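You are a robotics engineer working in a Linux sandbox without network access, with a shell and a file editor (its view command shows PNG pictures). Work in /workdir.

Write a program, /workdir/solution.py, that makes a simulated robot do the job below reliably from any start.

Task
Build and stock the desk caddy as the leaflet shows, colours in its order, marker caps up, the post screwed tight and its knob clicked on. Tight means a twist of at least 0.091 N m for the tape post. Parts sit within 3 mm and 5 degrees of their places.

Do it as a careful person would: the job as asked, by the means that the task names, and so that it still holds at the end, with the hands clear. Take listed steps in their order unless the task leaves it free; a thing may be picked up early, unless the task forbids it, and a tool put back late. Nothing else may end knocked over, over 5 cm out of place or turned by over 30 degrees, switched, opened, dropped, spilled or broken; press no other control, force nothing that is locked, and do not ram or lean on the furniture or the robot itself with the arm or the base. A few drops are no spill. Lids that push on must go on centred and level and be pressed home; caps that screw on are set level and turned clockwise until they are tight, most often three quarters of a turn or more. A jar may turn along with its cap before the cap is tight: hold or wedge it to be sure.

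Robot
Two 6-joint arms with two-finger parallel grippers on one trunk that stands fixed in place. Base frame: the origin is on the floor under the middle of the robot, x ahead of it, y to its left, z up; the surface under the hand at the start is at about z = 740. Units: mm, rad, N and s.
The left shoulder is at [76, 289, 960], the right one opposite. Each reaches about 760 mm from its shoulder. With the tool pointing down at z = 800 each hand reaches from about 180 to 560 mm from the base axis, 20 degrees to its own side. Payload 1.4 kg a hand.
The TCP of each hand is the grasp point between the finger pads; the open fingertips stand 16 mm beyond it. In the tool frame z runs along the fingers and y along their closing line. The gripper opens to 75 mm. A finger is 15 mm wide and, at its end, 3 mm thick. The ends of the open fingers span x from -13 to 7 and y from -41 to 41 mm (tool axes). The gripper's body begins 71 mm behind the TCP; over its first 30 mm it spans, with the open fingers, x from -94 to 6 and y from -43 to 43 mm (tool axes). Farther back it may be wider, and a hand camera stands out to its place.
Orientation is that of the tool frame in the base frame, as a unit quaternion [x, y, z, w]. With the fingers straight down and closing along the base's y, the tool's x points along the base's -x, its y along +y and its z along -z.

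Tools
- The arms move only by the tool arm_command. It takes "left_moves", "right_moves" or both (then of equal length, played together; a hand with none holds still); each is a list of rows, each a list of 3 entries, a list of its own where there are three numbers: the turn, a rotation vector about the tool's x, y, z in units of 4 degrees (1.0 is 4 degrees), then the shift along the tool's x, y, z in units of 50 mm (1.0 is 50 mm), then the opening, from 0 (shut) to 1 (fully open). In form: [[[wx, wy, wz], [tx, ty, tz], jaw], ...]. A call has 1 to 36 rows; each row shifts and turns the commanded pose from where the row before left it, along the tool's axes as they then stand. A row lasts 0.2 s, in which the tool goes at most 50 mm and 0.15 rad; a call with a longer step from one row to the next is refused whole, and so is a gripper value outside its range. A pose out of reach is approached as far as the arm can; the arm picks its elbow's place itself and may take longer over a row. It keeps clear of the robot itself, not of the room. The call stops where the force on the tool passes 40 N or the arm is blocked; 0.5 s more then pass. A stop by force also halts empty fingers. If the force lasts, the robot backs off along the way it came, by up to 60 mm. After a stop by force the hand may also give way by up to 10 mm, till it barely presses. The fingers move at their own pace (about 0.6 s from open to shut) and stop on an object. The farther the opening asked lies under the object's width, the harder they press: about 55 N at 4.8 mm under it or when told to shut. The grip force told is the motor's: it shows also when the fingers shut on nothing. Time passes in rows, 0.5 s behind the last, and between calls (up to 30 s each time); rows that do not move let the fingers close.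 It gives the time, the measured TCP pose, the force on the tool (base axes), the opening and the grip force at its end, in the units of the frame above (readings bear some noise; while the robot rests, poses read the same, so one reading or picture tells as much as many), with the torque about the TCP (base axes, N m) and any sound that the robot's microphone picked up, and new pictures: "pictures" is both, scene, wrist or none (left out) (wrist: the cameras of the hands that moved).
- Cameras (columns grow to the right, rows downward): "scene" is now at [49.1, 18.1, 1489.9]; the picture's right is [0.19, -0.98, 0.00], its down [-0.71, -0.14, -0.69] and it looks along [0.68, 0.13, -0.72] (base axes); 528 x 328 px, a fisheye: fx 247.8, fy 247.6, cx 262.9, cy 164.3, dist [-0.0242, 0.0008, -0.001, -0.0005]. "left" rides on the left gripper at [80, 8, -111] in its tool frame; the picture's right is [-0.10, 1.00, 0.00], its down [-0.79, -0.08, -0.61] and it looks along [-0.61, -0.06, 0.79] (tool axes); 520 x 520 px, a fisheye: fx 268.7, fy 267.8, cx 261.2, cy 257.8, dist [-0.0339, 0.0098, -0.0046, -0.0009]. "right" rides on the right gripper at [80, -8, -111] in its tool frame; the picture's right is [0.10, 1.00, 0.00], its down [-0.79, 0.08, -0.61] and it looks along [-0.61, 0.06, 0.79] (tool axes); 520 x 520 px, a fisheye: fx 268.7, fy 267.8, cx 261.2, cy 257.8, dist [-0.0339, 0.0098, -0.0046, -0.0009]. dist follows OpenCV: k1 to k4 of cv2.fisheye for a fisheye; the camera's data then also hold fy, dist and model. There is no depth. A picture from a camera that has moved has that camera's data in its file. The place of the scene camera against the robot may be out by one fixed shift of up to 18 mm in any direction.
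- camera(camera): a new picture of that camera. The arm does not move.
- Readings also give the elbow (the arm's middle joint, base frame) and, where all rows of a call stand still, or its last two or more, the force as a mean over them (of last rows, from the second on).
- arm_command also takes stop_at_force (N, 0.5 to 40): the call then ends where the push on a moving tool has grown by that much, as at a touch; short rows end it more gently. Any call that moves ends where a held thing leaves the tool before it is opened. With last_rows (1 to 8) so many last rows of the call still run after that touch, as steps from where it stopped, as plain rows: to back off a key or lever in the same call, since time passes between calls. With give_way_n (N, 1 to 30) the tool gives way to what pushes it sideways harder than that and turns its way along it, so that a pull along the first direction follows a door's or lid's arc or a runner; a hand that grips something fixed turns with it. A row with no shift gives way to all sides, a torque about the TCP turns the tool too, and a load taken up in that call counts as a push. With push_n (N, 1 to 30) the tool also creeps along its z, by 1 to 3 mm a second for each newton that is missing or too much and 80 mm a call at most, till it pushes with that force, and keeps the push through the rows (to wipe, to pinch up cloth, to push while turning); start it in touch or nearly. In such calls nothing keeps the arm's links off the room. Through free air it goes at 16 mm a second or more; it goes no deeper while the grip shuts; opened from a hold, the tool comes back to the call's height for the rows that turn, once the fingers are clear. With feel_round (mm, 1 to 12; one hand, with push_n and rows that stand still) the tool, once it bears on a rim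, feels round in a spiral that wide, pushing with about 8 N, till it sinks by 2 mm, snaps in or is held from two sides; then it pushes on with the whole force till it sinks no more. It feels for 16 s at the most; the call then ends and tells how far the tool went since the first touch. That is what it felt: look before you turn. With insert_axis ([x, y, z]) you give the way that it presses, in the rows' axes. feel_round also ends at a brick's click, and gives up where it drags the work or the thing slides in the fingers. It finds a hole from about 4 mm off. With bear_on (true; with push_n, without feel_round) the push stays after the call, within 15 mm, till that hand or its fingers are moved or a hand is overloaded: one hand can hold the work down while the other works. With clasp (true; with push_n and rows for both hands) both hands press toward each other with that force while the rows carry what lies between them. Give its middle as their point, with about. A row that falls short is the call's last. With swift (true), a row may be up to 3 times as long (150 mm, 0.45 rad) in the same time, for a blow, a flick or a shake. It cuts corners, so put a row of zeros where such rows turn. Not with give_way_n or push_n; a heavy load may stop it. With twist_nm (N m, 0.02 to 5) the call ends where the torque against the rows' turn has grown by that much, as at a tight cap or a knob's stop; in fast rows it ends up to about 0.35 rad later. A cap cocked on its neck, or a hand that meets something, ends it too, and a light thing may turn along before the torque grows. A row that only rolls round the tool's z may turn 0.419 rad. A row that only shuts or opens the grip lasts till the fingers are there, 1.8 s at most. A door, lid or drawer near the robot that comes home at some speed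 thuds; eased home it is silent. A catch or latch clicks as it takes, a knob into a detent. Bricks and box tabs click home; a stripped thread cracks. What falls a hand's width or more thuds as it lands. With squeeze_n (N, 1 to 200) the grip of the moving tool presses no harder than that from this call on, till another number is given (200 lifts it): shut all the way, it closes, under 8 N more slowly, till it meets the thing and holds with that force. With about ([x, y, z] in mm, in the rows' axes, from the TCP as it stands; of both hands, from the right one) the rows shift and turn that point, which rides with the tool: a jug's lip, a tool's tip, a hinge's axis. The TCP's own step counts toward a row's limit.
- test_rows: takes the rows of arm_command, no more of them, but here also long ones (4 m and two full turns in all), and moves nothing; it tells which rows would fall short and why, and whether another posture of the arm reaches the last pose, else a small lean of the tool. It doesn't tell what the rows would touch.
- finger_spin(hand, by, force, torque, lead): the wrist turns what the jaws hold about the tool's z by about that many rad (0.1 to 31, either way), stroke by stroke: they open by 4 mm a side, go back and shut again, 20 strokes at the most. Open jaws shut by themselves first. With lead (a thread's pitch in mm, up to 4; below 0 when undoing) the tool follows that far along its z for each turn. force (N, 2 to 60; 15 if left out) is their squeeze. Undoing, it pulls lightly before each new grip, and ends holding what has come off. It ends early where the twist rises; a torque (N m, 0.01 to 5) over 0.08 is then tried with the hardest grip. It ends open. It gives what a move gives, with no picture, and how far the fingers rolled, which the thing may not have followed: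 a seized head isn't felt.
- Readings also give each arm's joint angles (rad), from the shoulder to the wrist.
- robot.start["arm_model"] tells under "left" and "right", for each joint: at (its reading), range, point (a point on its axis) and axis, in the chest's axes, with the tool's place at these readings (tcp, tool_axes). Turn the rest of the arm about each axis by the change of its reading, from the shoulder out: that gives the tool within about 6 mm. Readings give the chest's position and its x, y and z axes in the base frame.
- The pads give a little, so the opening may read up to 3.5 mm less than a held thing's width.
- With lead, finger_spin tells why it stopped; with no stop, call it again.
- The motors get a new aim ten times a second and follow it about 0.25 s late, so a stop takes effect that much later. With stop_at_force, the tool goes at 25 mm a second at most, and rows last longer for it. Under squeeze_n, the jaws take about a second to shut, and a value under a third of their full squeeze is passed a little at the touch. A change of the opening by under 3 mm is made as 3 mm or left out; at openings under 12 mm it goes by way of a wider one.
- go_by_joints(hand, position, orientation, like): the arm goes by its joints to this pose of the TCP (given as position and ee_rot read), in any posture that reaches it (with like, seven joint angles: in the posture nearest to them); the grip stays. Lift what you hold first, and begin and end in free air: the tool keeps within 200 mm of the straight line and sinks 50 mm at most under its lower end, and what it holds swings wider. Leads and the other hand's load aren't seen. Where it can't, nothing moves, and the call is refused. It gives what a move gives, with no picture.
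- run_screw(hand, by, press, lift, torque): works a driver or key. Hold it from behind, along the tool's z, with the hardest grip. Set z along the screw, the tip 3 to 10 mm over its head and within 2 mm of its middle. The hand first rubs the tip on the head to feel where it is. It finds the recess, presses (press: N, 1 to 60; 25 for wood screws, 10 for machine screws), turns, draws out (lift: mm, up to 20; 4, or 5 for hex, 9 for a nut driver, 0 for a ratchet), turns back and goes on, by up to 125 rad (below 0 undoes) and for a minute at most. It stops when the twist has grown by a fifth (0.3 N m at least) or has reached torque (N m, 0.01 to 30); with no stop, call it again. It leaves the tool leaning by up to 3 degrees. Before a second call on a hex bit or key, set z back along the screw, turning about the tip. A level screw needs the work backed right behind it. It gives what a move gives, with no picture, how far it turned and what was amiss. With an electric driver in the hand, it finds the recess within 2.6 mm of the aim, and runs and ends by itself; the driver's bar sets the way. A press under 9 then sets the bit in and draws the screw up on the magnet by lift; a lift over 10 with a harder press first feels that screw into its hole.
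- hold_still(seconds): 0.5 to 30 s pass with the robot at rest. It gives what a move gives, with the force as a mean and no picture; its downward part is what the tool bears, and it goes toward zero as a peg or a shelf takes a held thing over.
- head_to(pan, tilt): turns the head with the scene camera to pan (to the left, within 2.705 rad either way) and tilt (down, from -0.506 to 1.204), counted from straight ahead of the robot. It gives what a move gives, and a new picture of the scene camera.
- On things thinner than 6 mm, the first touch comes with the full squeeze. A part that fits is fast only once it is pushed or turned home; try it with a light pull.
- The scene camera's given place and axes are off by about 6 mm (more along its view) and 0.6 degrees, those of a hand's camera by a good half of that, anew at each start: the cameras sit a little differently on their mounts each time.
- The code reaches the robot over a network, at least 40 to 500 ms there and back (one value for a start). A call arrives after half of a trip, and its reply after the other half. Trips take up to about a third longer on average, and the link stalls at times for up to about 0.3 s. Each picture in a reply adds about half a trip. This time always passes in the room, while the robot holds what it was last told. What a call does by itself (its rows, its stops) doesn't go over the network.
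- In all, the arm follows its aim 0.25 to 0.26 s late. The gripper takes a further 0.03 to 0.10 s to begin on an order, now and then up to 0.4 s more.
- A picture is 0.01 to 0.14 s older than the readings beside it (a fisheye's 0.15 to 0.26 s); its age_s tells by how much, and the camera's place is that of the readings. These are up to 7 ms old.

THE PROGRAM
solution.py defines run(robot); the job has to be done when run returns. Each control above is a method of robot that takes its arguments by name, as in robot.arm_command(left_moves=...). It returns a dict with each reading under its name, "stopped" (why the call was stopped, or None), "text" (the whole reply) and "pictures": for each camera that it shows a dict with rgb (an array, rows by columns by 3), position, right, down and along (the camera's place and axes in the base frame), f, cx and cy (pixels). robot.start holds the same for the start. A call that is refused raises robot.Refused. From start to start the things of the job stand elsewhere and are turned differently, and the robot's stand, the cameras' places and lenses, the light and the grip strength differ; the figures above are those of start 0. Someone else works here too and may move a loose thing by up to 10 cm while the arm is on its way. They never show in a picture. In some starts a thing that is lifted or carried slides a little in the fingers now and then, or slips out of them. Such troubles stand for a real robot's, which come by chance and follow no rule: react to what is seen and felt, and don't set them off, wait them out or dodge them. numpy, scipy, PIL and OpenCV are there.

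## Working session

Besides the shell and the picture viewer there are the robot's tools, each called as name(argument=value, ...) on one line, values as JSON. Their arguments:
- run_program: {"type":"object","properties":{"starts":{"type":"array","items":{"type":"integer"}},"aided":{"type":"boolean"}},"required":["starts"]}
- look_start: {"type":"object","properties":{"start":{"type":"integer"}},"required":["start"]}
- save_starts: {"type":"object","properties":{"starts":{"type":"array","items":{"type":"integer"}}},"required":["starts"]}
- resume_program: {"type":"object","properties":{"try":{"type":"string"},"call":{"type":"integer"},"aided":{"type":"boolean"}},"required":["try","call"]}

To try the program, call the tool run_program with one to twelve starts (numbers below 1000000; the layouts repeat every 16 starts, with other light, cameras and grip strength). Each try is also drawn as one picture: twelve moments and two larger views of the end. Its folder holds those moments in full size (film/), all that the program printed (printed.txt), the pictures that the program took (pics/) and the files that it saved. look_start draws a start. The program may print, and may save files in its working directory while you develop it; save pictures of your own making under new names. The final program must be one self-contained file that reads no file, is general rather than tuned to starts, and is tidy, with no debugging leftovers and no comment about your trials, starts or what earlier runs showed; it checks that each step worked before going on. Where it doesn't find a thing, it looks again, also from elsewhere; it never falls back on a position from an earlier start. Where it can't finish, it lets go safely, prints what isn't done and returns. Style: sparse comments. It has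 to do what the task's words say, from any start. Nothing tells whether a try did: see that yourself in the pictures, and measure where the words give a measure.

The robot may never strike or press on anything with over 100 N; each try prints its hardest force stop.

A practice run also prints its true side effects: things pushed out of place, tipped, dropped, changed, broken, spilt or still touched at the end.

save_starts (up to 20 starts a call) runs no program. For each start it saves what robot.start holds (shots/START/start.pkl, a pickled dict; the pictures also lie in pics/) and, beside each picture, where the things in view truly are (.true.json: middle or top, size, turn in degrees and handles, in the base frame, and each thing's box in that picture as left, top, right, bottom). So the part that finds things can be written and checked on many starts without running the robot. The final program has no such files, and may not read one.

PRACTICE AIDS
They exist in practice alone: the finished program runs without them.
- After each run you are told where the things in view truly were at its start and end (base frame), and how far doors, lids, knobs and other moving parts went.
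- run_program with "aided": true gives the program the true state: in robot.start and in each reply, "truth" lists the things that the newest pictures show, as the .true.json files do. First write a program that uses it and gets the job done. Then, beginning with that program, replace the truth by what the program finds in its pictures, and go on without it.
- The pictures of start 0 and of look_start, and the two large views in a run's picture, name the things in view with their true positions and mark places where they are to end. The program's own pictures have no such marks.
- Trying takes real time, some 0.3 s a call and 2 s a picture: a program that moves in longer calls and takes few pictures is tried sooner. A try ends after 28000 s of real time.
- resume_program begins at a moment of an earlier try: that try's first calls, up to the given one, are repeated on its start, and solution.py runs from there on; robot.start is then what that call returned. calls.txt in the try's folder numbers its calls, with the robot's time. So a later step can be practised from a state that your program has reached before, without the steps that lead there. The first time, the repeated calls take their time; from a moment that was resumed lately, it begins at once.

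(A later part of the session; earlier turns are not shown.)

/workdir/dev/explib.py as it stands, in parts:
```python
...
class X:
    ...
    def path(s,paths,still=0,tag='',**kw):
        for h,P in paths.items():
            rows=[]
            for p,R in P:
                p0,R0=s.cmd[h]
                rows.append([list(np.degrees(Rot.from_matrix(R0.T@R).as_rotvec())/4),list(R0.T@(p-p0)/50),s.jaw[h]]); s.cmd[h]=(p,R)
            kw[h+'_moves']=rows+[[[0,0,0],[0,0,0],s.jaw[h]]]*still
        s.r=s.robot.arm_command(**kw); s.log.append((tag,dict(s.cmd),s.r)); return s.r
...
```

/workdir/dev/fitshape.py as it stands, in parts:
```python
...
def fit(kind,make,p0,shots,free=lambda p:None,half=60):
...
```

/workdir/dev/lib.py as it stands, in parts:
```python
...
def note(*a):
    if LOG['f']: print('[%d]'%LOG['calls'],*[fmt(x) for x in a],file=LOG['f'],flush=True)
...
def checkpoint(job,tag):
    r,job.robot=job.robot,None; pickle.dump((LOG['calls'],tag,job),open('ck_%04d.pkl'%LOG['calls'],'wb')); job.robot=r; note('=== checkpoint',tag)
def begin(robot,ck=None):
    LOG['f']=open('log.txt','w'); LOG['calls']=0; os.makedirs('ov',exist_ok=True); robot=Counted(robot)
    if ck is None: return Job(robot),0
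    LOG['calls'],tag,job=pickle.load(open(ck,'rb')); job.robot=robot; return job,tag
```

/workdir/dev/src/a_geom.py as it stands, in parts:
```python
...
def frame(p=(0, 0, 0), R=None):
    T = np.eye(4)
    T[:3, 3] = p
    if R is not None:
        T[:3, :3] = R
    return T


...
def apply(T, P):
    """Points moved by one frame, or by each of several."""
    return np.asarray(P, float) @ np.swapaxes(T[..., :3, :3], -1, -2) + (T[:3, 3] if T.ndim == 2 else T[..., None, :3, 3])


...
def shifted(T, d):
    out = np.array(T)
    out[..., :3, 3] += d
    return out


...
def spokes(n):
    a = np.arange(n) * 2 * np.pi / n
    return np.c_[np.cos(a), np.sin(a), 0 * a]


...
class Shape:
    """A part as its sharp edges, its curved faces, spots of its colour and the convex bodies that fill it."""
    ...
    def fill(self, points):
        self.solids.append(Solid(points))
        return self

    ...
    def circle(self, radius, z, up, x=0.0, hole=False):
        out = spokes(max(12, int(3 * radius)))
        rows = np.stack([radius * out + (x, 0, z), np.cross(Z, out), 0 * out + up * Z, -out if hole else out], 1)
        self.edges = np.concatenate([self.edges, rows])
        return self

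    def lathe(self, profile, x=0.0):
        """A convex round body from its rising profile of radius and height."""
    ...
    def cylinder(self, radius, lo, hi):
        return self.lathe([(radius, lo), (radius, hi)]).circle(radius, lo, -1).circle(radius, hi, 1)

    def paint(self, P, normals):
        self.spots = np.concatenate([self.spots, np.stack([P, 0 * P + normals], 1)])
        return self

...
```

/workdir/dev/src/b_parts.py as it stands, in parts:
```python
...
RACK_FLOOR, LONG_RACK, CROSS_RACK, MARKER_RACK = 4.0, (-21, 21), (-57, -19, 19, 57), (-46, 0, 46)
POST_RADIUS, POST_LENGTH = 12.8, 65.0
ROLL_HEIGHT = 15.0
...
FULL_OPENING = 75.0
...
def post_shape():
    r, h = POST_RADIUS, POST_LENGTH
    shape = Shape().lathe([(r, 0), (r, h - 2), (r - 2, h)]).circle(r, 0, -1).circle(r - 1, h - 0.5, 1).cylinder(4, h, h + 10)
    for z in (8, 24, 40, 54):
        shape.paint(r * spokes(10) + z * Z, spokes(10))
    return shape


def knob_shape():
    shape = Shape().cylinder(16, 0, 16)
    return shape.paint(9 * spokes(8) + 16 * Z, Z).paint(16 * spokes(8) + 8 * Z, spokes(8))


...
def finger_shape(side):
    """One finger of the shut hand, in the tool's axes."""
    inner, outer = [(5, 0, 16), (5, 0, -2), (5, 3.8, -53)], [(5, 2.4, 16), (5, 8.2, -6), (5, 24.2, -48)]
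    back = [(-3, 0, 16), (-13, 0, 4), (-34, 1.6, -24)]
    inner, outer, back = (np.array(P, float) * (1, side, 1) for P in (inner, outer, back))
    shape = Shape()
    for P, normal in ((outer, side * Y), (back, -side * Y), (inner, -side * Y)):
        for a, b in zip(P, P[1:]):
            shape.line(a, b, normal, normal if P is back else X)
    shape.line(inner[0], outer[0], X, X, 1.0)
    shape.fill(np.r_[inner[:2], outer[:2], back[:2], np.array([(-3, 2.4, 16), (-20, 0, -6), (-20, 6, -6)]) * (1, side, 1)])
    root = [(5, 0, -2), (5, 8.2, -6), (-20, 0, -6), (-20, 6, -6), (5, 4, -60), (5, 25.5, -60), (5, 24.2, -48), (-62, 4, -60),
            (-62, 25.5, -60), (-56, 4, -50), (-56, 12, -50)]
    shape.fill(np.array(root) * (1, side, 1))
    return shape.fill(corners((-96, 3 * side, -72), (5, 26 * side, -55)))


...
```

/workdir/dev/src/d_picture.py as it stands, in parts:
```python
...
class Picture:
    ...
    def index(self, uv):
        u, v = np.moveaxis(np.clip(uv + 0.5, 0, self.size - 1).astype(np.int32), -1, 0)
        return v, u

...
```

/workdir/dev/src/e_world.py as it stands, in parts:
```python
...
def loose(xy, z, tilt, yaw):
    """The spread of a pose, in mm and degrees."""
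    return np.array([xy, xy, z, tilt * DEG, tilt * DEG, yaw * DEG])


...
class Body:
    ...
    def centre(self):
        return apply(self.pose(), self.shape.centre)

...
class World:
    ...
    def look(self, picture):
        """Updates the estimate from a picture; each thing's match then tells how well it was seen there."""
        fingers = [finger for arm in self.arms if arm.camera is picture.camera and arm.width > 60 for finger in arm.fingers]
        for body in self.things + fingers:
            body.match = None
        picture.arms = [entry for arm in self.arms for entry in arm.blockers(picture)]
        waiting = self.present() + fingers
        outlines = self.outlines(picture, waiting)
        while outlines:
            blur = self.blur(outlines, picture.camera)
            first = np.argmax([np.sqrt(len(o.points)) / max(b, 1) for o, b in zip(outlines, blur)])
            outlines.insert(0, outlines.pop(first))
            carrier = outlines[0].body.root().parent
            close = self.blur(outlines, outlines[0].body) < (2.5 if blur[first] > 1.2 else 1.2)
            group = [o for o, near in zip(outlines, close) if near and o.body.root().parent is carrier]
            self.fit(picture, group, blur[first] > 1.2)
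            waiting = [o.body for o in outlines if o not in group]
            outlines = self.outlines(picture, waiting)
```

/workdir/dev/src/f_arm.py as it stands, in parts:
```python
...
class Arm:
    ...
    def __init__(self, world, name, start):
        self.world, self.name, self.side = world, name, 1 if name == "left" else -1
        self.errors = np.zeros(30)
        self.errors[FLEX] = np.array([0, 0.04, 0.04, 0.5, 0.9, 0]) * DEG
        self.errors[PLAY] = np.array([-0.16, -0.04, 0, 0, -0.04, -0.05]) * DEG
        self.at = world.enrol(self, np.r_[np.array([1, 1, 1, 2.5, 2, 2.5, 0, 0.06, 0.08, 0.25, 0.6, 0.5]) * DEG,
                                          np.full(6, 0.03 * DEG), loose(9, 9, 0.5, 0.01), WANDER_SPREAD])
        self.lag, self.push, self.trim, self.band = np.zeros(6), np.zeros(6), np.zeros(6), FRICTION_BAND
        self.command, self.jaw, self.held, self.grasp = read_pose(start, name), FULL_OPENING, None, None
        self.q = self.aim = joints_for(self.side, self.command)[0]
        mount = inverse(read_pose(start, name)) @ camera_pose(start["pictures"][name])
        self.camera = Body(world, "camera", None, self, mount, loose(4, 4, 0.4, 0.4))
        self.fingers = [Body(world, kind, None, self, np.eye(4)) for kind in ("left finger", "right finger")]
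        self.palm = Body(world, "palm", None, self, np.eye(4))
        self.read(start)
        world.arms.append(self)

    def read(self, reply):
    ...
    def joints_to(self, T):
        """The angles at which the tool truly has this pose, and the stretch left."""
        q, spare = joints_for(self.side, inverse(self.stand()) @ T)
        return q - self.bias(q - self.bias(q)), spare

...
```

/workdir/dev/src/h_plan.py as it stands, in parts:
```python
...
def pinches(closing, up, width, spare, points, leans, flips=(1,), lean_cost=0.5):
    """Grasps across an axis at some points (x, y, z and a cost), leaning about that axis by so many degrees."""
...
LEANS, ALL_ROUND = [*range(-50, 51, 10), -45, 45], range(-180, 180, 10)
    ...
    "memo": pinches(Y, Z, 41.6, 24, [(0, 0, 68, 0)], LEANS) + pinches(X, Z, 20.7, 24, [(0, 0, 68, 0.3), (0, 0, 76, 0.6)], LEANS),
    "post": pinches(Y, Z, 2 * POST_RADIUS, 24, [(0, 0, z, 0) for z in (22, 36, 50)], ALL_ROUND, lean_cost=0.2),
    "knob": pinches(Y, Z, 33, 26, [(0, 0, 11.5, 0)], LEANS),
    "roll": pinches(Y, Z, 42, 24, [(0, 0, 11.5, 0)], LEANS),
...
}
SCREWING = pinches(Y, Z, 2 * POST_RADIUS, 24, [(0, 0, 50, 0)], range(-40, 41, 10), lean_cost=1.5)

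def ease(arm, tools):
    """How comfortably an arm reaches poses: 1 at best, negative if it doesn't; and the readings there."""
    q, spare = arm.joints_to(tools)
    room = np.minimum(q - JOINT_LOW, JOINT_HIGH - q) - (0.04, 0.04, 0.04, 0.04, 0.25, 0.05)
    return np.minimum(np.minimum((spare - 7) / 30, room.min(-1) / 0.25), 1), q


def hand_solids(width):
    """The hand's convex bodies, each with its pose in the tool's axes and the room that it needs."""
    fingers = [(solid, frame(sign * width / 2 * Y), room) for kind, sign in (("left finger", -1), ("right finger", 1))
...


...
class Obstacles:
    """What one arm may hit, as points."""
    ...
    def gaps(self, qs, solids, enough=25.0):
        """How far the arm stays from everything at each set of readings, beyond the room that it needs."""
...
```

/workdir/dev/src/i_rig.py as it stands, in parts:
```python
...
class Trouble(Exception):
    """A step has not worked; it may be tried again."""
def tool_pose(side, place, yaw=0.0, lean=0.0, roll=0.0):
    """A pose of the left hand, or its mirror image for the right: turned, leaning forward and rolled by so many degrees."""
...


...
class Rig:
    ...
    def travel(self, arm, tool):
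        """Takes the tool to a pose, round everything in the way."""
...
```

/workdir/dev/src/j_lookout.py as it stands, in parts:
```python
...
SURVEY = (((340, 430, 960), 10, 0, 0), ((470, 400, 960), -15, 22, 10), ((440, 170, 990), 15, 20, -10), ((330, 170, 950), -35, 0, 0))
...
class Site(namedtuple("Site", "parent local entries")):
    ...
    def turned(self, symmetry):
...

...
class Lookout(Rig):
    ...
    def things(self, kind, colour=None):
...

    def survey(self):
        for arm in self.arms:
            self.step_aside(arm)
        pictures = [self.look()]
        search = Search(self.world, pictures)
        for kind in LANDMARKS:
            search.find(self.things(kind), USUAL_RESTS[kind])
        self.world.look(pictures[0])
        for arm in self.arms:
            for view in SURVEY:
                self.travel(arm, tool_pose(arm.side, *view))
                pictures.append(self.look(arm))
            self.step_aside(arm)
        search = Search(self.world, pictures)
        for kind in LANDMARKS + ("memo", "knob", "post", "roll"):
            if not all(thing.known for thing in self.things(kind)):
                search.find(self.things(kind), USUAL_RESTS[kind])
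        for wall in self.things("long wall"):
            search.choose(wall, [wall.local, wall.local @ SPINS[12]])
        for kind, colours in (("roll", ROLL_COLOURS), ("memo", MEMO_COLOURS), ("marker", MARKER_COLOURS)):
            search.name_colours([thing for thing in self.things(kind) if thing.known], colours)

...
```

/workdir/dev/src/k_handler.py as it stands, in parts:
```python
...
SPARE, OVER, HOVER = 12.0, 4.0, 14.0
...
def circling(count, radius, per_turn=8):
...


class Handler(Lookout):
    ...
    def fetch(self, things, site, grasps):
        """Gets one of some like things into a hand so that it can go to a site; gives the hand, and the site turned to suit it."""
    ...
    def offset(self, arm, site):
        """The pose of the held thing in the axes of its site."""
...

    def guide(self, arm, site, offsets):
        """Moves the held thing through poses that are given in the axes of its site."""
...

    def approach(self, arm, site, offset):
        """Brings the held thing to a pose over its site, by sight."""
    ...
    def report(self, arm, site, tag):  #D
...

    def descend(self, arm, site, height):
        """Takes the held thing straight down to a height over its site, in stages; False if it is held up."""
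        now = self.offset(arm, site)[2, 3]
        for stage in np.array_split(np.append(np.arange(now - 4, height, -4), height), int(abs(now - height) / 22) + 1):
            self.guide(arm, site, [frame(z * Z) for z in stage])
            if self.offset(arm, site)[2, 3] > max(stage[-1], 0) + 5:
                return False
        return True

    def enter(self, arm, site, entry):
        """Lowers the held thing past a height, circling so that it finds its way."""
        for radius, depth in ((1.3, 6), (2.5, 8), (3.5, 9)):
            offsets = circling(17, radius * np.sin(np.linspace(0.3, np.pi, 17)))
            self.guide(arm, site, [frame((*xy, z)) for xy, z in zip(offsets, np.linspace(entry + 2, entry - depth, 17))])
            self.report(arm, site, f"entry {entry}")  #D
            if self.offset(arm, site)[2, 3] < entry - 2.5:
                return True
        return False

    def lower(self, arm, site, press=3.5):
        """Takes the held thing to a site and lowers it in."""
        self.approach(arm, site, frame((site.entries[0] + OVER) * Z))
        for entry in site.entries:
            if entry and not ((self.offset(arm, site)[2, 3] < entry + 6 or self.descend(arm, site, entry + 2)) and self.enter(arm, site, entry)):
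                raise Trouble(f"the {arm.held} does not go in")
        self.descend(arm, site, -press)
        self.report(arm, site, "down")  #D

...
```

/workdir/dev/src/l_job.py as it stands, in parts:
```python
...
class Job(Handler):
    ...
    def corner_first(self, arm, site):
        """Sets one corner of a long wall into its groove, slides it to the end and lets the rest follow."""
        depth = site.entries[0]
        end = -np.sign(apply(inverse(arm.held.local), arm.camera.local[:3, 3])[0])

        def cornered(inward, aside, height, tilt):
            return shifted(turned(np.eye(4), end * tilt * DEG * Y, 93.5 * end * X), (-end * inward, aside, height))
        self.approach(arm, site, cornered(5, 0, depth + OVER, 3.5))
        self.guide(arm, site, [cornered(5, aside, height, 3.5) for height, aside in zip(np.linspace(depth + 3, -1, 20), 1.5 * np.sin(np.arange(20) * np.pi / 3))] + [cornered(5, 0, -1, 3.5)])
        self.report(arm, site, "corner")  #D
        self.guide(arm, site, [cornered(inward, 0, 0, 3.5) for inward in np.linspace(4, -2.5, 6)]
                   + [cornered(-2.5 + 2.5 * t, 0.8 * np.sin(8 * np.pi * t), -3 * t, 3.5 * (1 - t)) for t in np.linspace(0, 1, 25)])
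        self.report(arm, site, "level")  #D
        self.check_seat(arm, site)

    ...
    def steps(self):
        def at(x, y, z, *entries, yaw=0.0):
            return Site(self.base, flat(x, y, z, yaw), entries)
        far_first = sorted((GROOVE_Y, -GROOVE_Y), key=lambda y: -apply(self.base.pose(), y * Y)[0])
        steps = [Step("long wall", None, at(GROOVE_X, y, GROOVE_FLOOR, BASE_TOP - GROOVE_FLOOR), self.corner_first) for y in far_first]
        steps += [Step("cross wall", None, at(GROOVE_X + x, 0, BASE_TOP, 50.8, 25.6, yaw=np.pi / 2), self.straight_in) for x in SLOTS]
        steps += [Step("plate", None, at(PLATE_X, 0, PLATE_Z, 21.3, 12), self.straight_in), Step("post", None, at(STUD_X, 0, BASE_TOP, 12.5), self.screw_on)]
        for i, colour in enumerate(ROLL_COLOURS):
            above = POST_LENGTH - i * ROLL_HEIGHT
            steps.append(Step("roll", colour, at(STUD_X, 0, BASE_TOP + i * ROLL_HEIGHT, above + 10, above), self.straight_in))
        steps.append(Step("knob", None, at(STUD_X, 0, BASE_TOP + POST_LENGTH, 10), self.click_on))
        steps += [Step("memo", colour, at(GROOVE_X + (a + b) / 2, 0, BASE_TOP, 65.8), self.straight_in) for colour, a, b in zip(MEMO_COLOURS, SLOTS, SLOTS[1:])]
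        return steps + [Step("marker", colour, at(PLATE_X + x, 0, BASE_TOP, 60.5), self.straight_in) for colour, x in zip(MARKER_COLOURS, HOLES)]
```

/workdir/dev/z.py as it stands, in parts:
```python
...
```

View /workdir/tmp/a.png

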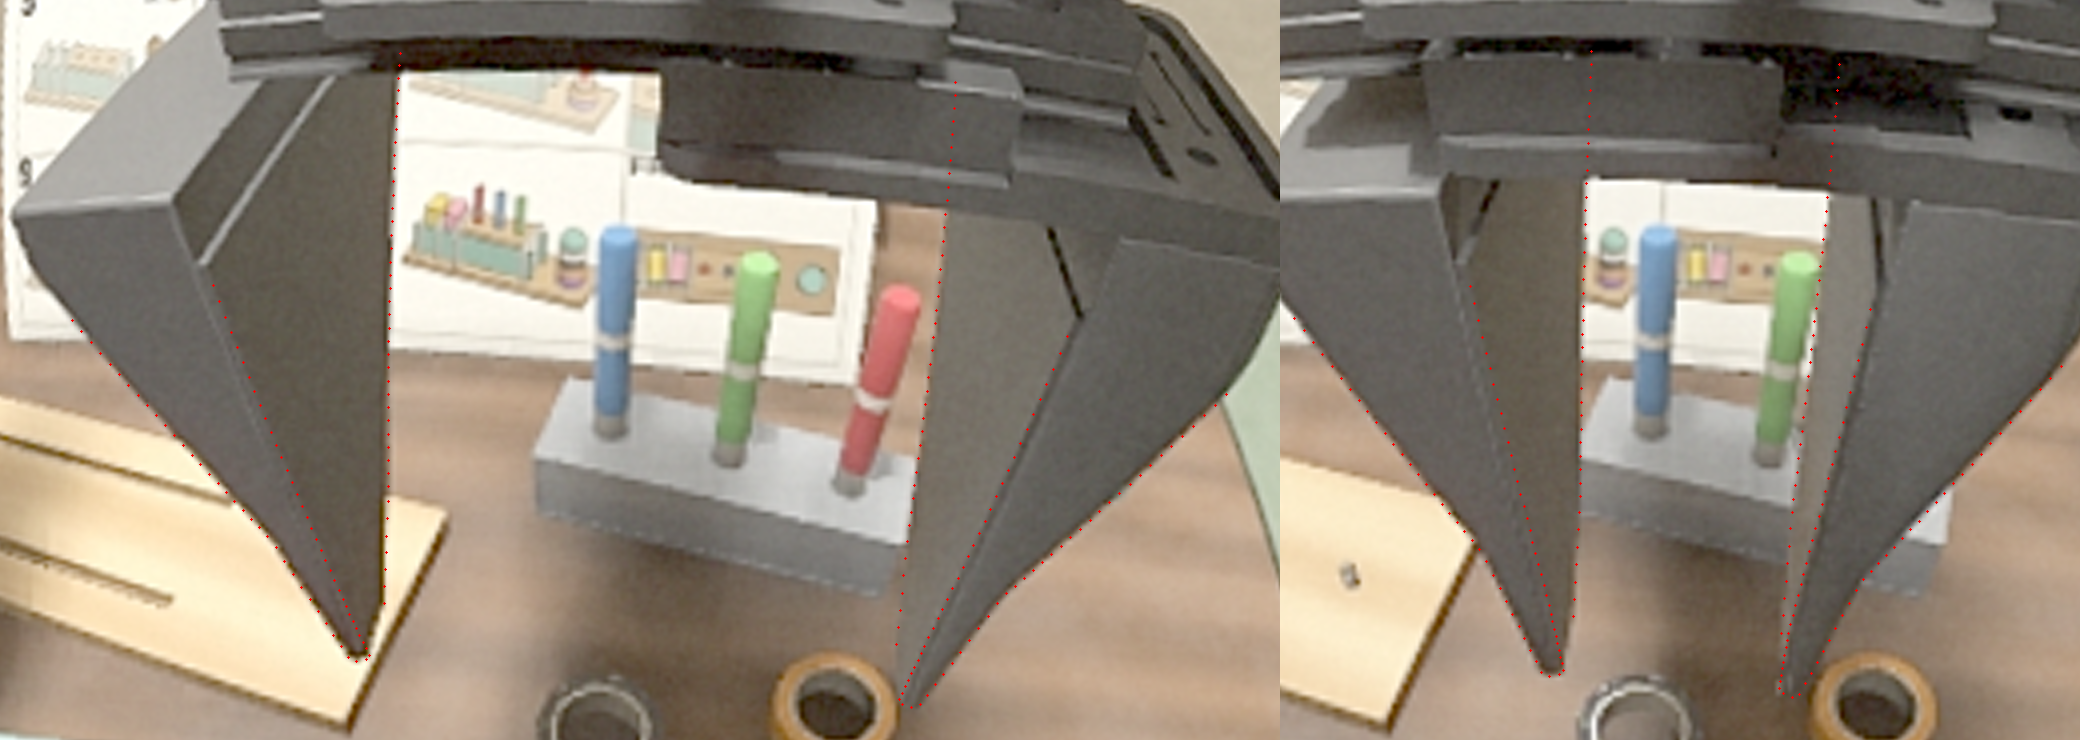

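```bash
cd /workdir/dev; cat > f2.py <<'E'
from fitshape import *
def knob(dr0,r1,r2,h1,h2,H):
    h1=np.clip(h1,1,5); h2=np.clip(h2,9,17); r0=r1-np.clip(dr0,0.5,4)
    return Shape().lathe([(r0,0),(r1,h1),(r1,h2),(r2,H)]).circle(r0,0,-1).circle(r2,H,1)
def post(r,H,b,hp,c):
    a=3; rp=3.9; hp=np.clip(hp,8,12); c=np.clip(c,0.3,3.5)
    return Shape().lathe([(r-c,0),(r,c),(r,H-a),(r-b,H)]).circle(r-c,0,-1).circle(r-b,H,1).lathe([(rp,H),(rp,H+hp-1),(rp-1,H+hp)]).circle(rp-1,H+hp,1)
if sys.argv[1]=='k': fit('knob',knob,[2,18.7,15.3,3,14,20.5],[(18,211),(18,213),(18,215),(19,255),(19,257),(19,259),(19,261)])
else: fit('post',post,[13.2,68,2.5,10,2],[(19,229),(19,231),(19,235),(19,237)],half=90)
E
export OMP_NUM_THREADS=1; (python f2.py k; cp ../tmp/a.png ../tmp/b.png;  python f2.py p) 2>&1 | grep -v '^$'; python - <<'E'
import cv2,numpy as np
a=cv2.imread('/workdir/tmp/a.png'); b=cv2.imread('/workdir/tmp/b.png')
a=np.hstack([a[:,i*720+200:i*720+520] for i in range(4)]); b=np.hstack([b[100:380,i*480+80:i*480+400] for i in (0,2)]+[b[580:860,i*480+80:i*480+400] for i in (0,1)])
cv2.imwrite('/workdir/tmp/a.png',np.vstack([a,b]))
E
```

```text
3 -2.623 [ 0.24 -2.75  4.51 17.64 15.44 -0.19  9.57 18.42 -1.45  0.56 -0.5   0.47 -1.22  0.72  1.5   0.49  0.69 -1.55 -0.65 -0.94  0.74  0.24]
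1.5 -3.231 [-0.36 -2.78  6.   18.39 15.56 -0.18  9.51 18.57 -2.52  1.28 -1.15  0.55 -1.75  1.65  1.62  0.17  1.26 -2.28 -1.05 -0.71  0.46 -0.26]
0.7 -3.689 [-0.11 -2.58  5.39 18.66 15.4   0.3   9.79 18.57 -2.87  0.82 -1.41  0.79 -1.8   1.74  1.56 -0.01  1.13 -2.41 -0.81 -0.47  0.53 -0.35]
0.7 -3.697 [-0.18 -2.58  5.1  18.66 15.4   0.45  9.79 18.57 -2.88  1.06 -1.32  0.81 -1.67  1.74  1.58  0.01  1.27 -2.53 -0.72 -0.46  0.66 -0.33]
3 -1.535 [ 0.    2.57 13.2  67.36  2.   10.16  0.15  1.02 -0.01  0.    1.24  0.55 -0.36  1.2  -0.35]
1.5 -1.987 [ 0.    2.57 13.21 67.36  2.15 10.46 -0.11  0.79 -0.02  0.36  0.56  0.85 -0.53  1.34 -0.31]
0.7 -2.301 [-0.06  2.45 13.21 67.36  2.15 10.25  0.55  0.65 -0.02  0.33  0.52  0.76 -0.52  1.45 -0.59]
0.7 -2.305 [-0.06  2.45 13.21 67.36  2.07 10.27  0.55  0.66 -0.02  0.27  0.56  0.74 -0.64  1.39 -0.52]
```

View /workdir/tmp/a.png

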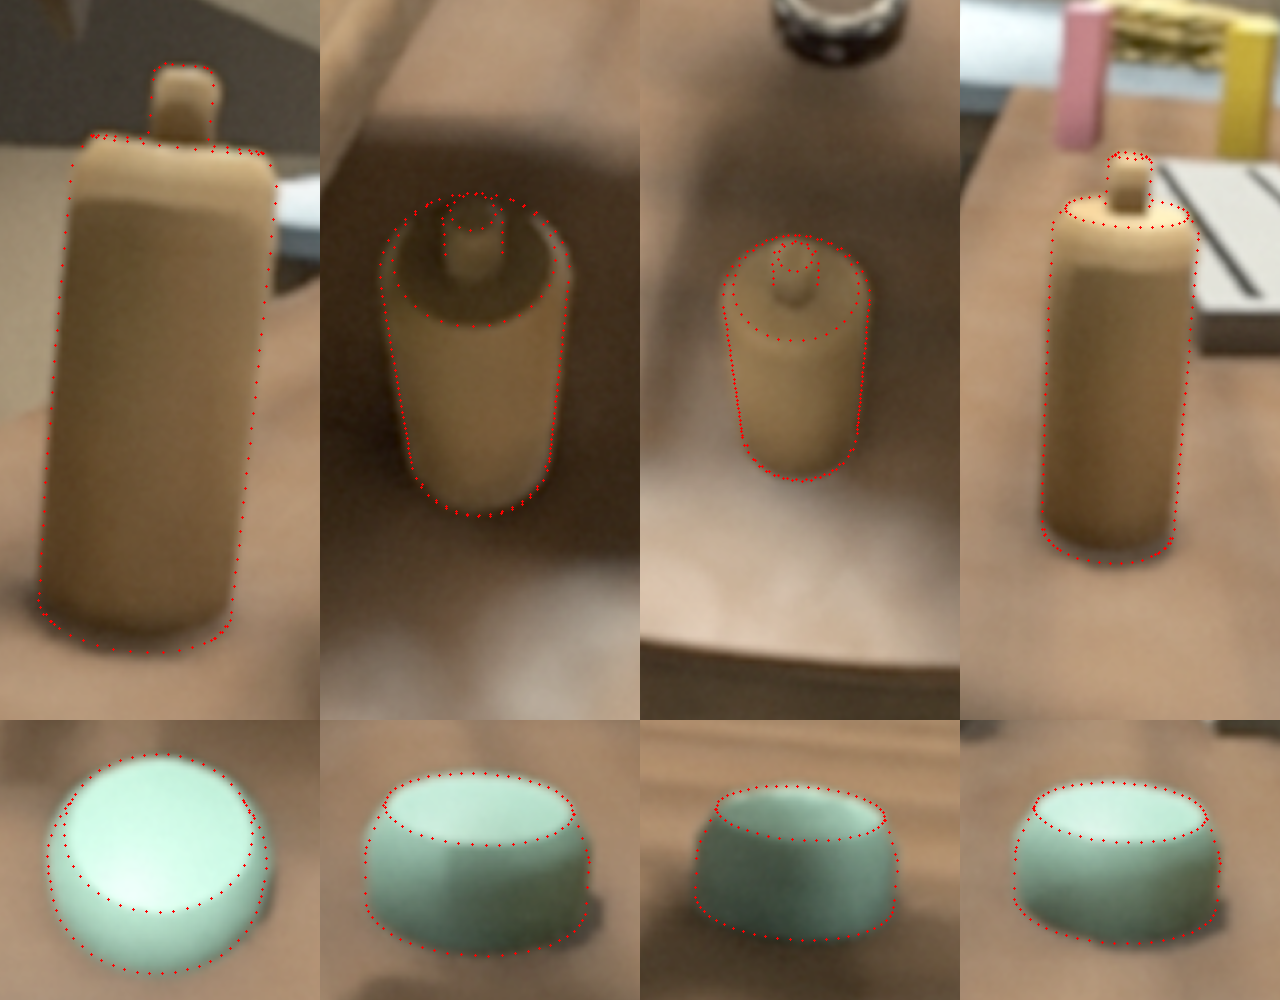

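```bash
cd /workdir/dev; python - <<'E'
p='src/b_parts.py'; s=open(p).read()
s=s.replace("POST_RADIUS, POST_LENGTH = 12.8, 65.0","POST_RADIUS, POST_LENGTH, KNOB_RADIUS = 13.2, 67.0, 18.7")
s=s.replace('''    shape = Shape().lathe([(r, 0), (r, h - 2), (r - 2, h)]).circle(r, 0, -1).circle(r - 1, h - 0.5, 1).cylinder(4, h, h + 10)
''','''    shape = Shape().lathe([(r - 0.8, 0), (r, 1), (r, h - 3), (r - 2.3, h)]).circle(r - 0.8, 0, -1).circle(r - 2.3, h, 1)
    shape.lathe([(3.9, h), (3.9, h + 9), (2.9, h + 10.2)]).circle(2.9, h + 10.2, 1)
''')
s=s.replace('''    shape = Shape().cylinder(16, 0, 16)
    return shape.paint(9 * spokes(8) + 16 * Z, Z).paint(16 * spokes(8) + 8 * Z, spokes(8))''','''    r = KNOB_RADIUS
    shape = Shape().lathe([(r - 2, 0), (r, 2), (r, 11.5), (15.4, 20)]).circle(r - 2, 0, -1).circle(15.4, 20, 1)
    return shape.paint(9 * spokes(8) + 20 * Z, Z).paint(r * spokes(8) + 8 * Z, spokes(8))''')
a=s.index("    inner, outer = [(5, 0, 16)"); b=s.index("    inner, outer, back = (np")
s=s[:a]+'''    inner, outer = [(5.3, 0, 16), (7, 0, -2), (6.4, 3.4, -53)], [(6.2, 2.7, 16), (6.2, 7.6, -11.4), (6.5, 22.7, -48.6)]
    back = [(-3.2, 0, 16), (-15.4, 0, 3.3), (-37.3, 1.5, -21.2)]
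'''+s[b:]
a=s.index("    shape.fill(np.r_[inner[:2]"); b=s.index("    shape.fill(np.array(root)")
s=s[:a]+'''    shape.fill(np.r_[inner[:2], outer[:2], back[:2], np.array([(-3.2, 2.7, 16), (7, 0, -11), (-28, 0, -11), (-28, 6, -11)]) * (1, side, 1)])
    root = [(7, 0, -2), (6.2, 7.6, -11.4), (-28, 0, -11), (-28, 6, -11), (6.5, 4, -60), (6.5, 25, -60), (6.5, 22.7, -48.6), (-70, 4, -60),
            (-62, 25, -60), (-60, 3, -47), (-60, 12, -47)]
'''+s[b:]
open(p,'w').write(s)
p='src/h_plan.py'; s=open(p).read()
s=s.replace('"knob": pinches(Y, Z, 33, 26, [(0, 0, 11.5, 0)], LEANS)','"knob": pinches(Y, Z, 2 * KNOB_RADIUS, 24, [(0, 0, 11.5, 0)], LEANS)')
s=s.replace("for z in (22, 36, 50)]","for z in (24, 38, 52)]").replace("[(0, 0, 50, 0)], range(-40","[(0, 0, 52, 0)], range(-40")
open(p,'w').write(s)
p='src/e_world.py'; s=open(p).read()
s=s.replace("and arm.width > 60 for finger","and not arm.held and arm.width > 25 for finger")
open(p,'w').write(s)
p='src/f_arm.py'; s=open(p).read()
s=s.replace("mount, loose(4, 4, 0.4, 0.4))","mount, loose(2.8, 2.8, 0.35, 0.35))")
open(p,'w').write(s)
p='src/j_lookout.py'; s=open(p).read()
s=s.replace("            for view in SURVEY:\n","            for view, arm.jaw in zip(SURVEY, (FULL_OPENING, 35, 35, FULL_OPENING)):\n")
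open(p,'w').write(s)
p='src/k_handler.py'; s=open(p).read()
a=s.index("    def enter(self"); b=s.index("    def lower(self")
s=s[:a]+'''    def enter(self, arm, site, entry, stance=np.eye(4), point=np.zeros(3)):
        """Lowers a point of the held thing past a height, circling so that it finds its way."""
        aim = np.zeros(2)
        for radius in (1.3, 1.3, 2, 2, 3, 3):
            offsets = aim + circling(17, radius * np.sin(np.linspace(0.3, np.pi, 17)))
            self.guide(arm, site, [shifted(stance, (*xy, z)) for xy, z in zip(offsets, np.linspace(entry + 2, entry - 6, 17))])
            miss = apply(self.offset(arm, site), point) - apply(stance, point)
            note("  entry", entry, miss, arm.force)  #D
            if miss[2] < entry - 2.5:
                return
            aim = np.clip(aim - 0.5 * miss[:2], -4, 4)
        raise Trouble(f"the {arm.held} does not go in")

'''+s[b:]
s=s.replace('''            if entry and not ((self.offset(arm, site)[2, 3] < entry + 6 or self.descend(arm, site, entry + 2)) and self.enter(arm, site, entry)):
                raise Trouble(f"the {arm.held} does not go in")
''','''            if self.offset(arm, site)[2, 3] > entry + 7:
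                self.descend(arm, site, entry + 2)
            if entry:
                self.enter(arm, site, entry)
''')
s=s.replace('''in stages; False if it is held up."""''','''in stages."""''').replace('''                return False
        return True

    def enter''','''                raise Trouble(f"the {arm.held} is held up")

    def enter''')
open(p,'w').write(s)
p='src/l_job.py'; s=open(p).read()
a=s.index("        def cornered("); b=s.index("        self.report(arm, site, \"level\")")
s=s[:a]+'''        def cornered(inward, aside, height, tilt):
            return shifted(turned(np.eye(4), end * tilt * DEG * Y, 93.5 * end * X), (-end * inward, aside, height))
        self.approach(arm, site, cornered(5, 0, depth + OVER, 3.5))
        self.enter(arm, site, depth, cornered(5, 0, 0, 3.5), 93.5 * end * X)
        self.guide(arm, site, [cornered(inward, 0, -0.5, 3.5) for inward in np.linspace(4, -2.5, 6)]
                   + [cornered(-2.5 + 2.5 * t, 0.8 * np.sin(8 * np.pi * t), -3 * t, 3.5 * (1 - t)) for t in np.linspace(0, 1, 25)])
'''+s[b:]
s=s.replace("PLATE_Z, 21.3, 12)","PLATE_Z, 21.3, 13, 6.3)")
open(p,'w').write(s)
E
cat > /workdir/solution.py <<'E'
import sys; sys.path.insert(0,'/workdir/dev')
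from lib import *
def run(robot):
    job,first=begin(robot)
    job.survey(); checkpoint(job,0)
    S=job.steps(); arm=job.arms[1]
    for t in job.things('knob'):
        c=t.centre(); n=0
        for off,yaw,lean in (((0,0,80),0,10),((-45,0,45),0,45),((0,-45,50),-80,45),((0,55,60),80,45),((40,-40,60),-130,40),((-40,-40,50),-45,40),((-40,40,50),45,40)):
            T=tool_pose(-1,(0,0,0),yaw,lean); T[:3,3]=c+off
            if n>4 or ease(arm,T[None])[0][0]<0 or Obstacles(arm).gaps(arm.joints_to(T[None])[0],hand_solids(75))[0]<5: continue
            job.travel(arm,T); job.look(arm); note(t,t.match,t.centre()); n+=1
    arm,site=job.fetch(job.things('post'),S[7].site,SCREWING)
    checkpoint(job,'held')
    job.approach(arm,site,frame(17*Z)); 
    for z in np.arange(14,-5,-3):
        job.guide(arm,site,[frame((z+1.5)*Z),frame(z*Z),frame(z*Z)]); job.report(arm,site,'z %d'%z)
    job.look(arm); job.report(arm,site,'seen'); job.site=site
    checkpoint(job,'on')
E
```

```text
(no output)
```

run_program(starts=[14])

```text
start 14: the program crashed; ended at 144 s after 40 calls; force stops 0; side effects: none; picture: runs/021_start14/film.png
truly, at the start (base frame, mm): caddy base middle [464.0, 97.0, 753.0], turned -101.0 degrees; long caddy wall middle [298.0, 74.0, 772.0], turned -85.0 degrees; long caddy wall middle [340.0, 77.0, 772.0], turned -85.0 degrees; caddy cross wall middle [519.0, 412.0, 777.0], turned -38.0 degrees; caddy cross wall middle [496.0, 382.0, 777.0], turned -38.0 degrees; caddy cross wall middle [473.0, 353.0, 777.0], turned -38.0 degrees; caddy cross wall middle [449.0, 323.0, 777.0], turned -38.0 degrees; marker plate middle [329.0, 405.0, 748.0], turned -171.0 degrees; red felt marker middle [496.0, -200.0, 805.0], turned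 -101.0 degrees; blue felt marker middle [513.0, -110.0, 805.0], turned -101.0 degrees; green felt marker middle [504.0, -155.0, 805.0], turned -101.0 degrees; yellow memo block middle [339.0, 230.0, 779.0], turned 161.0 degrees; pink memo block middle [255.0, 282.0, 779.0], turned 170.0 degrees; purple tape roll middle [345.0, -190.0, 747.0], turned 10.0 degrees; orange tape roll middle [413.0, -197.0, 747.0], turned -175.0 degrees; black tape roll middle [397.0, -118.0, 747.0], turned 152.0 degrees
truly, at the end (base frame, mm): caddy base middle [464.0, 97.0, 753.0], turned -101.0 degrees; long caddy wall middle [298.0, 74.0, 772.0], turned -85.0 degrees; long caddy wall middle [340.0, 77.0, 772.0], turned -85.0 degrees; caddy cross wall middle [519.0, 412.0, 777.0], turned -38.0 degrees; caddy cross wall middle [496.0, 382.0, 777.0], turned -38.0 degrees; caddy cross wall middle [473.0, 353.0, 777.0], turned -38.0 degrees; caddy cross wall middle [449.0, 323.0, 777.0], turned -38.0 degrees; marker plate middle [329.0, 405.0, 748.0], turned -171.0 degrees; red felt marker middle [496.0, -200.0, 805.0], turned -101.0 degrees; blue felt marker middle [513.0, -110.0, 805.0], turned -101.0 degrees; green felt marker middle [504.0, -155.0, 805.0], turned -101.0 degrees; yellow memo block middle [339.0, 230.0, 779.0], turned 161.0 degrees; pink memo block middle [255.0, 282.0, 779.0], turned 170.0 degrees; purple tape roll middle [345.0, -190.0, 747.0], turned 10.0 degrees; orange tape roll middle [413.0, -197.0, 747.0], turned -175.0 degrees; black tape roll middle [397.0, -118.0, 747.0], turned 152.0 degrees
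Traceback (most recent call last):
  File "solution.py", line 13, in run
    arm,site=job.fetch(job.things('post'),S[7].site,SCREWING)
             ~~~~~~~~~^^^^^^^^^^^^^^^^^^^^^^^^^^^^^^^^^^^^^^^
  File "/workdir/dev/src/k_handler.py", line 76, in fetch
    self.pick(arm, thing, grasp)
    ~~~~~~~~~^^^^^^^^^^^^^^^^^^^
  File "/workdir/dev/src/k_handler.py", line 99, in pick
    self.grab(arm, thing, grasp)
    ~~~~~~~~~^^^^^^^^^^^^^^^^^^^
  File "/workdir/dev/src/k_handler.py", line 121, in grab
    raise Trouble(f"the {thing} is not in the grip")
lib.Trouble: the post is not in the grip
```

```bash
cd /workdir; cat runs/021*/log.txt | cut -c1-170
```

```text
[23] === checkpoint 0
[25] knob <e0.72 c0.87 s0.82 n99> (560.0 -329.2 750.0)
[27] knob <e0.50 c0.25 s0.98 n95> (560.2 -329.2 749.9)
[29] knob <e0.80 c0.72 s0.98 n97> (563.1 -332.0 749.8)
[31] knob <e0.64 c0.74 s0.97 n96> (562.8 -331.3 749.8)
[31] plan post right 2.68 lean 60.00 (-6.1 0.0 55.5) (270.0 -120.0 740.0)
[33]   sight post <e0.75 c0.60 s1.00 n110>
[35]   sight post <e0.60 c0.58 s1.00 n112>
[38]   at grasp (35.8 1.4 -64.5 -0.0 0.3 -0.1)
[39]   width 0.00 grip 37.70
```

```bash
cd /workdir; ls; ls dev dev/src; wc -l dev/src/*.py; cat solution.py; ls runs
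```

```text
dev
pics
runs
shots
solution.py
start0
tmp
dev:
__pycache__
ba.py
dv.py
explib.py
f1.py
f2.py
fing.py
fitshape.py
k2.py
k3.py
k4.py
kfit.py
kin.py
lib.py
m1.py
m2.py
m3.py
m4.py
m5.py
m6.py
old
old_geom.py
ov.py
plot.py
run16.sh
shp.py
src
st.py
t1.py
t2.py
t3.py
t4.py
t5.py
t6.py
util.py
z.py

dev/src:
a_geom.py
b_parts.py
c_kin.py
d_picture.py
e_world.py
f_arm.py
g_search.py
h_plan.py
i_rig.py
j_lookout.py
k_handler.py
l_job.py
  271 dev/src/a_geom.py
  160 dev/src/b_parts.py
   66 dev/src/c_kin.py
  120 dev/src/d_picture.py
  269 dev/src/e_world.py
  139 dev/src/f_arm.py
  126 dev/src/g_search.py
  169 dev/src/h_plan.py
  139 dev/src/i_rig.py
  125 dev/src/j_lookout.py
  220 dev/src/k_handler.py
   69 dev/src/l_job.py
 1873 total
import sys; sys.path.insert(0,'/workdir/dev')
from lib import *
def run(robot):
    job,first=begin(robot)
    job.survey(); checkpoint(job,0)
    S=job.steps(); arm=job.arms[1]
    for t in job.things('knob'):
        c=t.centre(); n=0
        for off,yaw,lean in (((0,0,80),0,10),((-45,0,45),0,45),((0,-45,50),-80,45),((0,55,60),80,45),((40,-40,60),-130,40),((-40,-40,50),-45,40),((-40,40,50),45,40)):
            T=tool_pose(-1,(0,0,0),yaw,lean); T[:3,3]=c+off
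            if n>4 or ease(arm,T[None])[0][0]<0 or Obstacles(arm).gaps(arm.joints_to(T[None])[0],hand_solids(75))[0]<5: continue
            job.travel(arm,T); job.look(arm); note(t,t.match,t.centre()); n+=1
    arm,site=job.fetch(job.things('post'),S[7].site,SCREWING)
    checkpoint(job,'held')
    job.approach(arm,site,frame(17*Z)); 
    for z in np.arange(14,-5,-3):
        job.guide(arm,site,[frame((z+1.5)*Z),frame(z*Z),frame(z*Z)]); job.report(arm,site,'z %d'%z)
    job.look(arm); job.report(arm,site,'seen'); job.site=site
    checkpoint(job,'on')
002_start6
003_start6
004_start6
005_start22
005_start6
006_start6
007_start6
008_start0
008_start6
009_start0
010_start16
010_start17
010_start18
010_start19
010_start20
010_start21
010_start23
010_start24
010_start25
010_start26
010_start27
010_start28
011_start22
011_start29
011_start30
011_start31
012_start6
013_start14
014_start14
015_start14
016_start14
017_start14
018_start14
019_start14
020_start16
020_start18
020_start21
020_start30
021_start14
```

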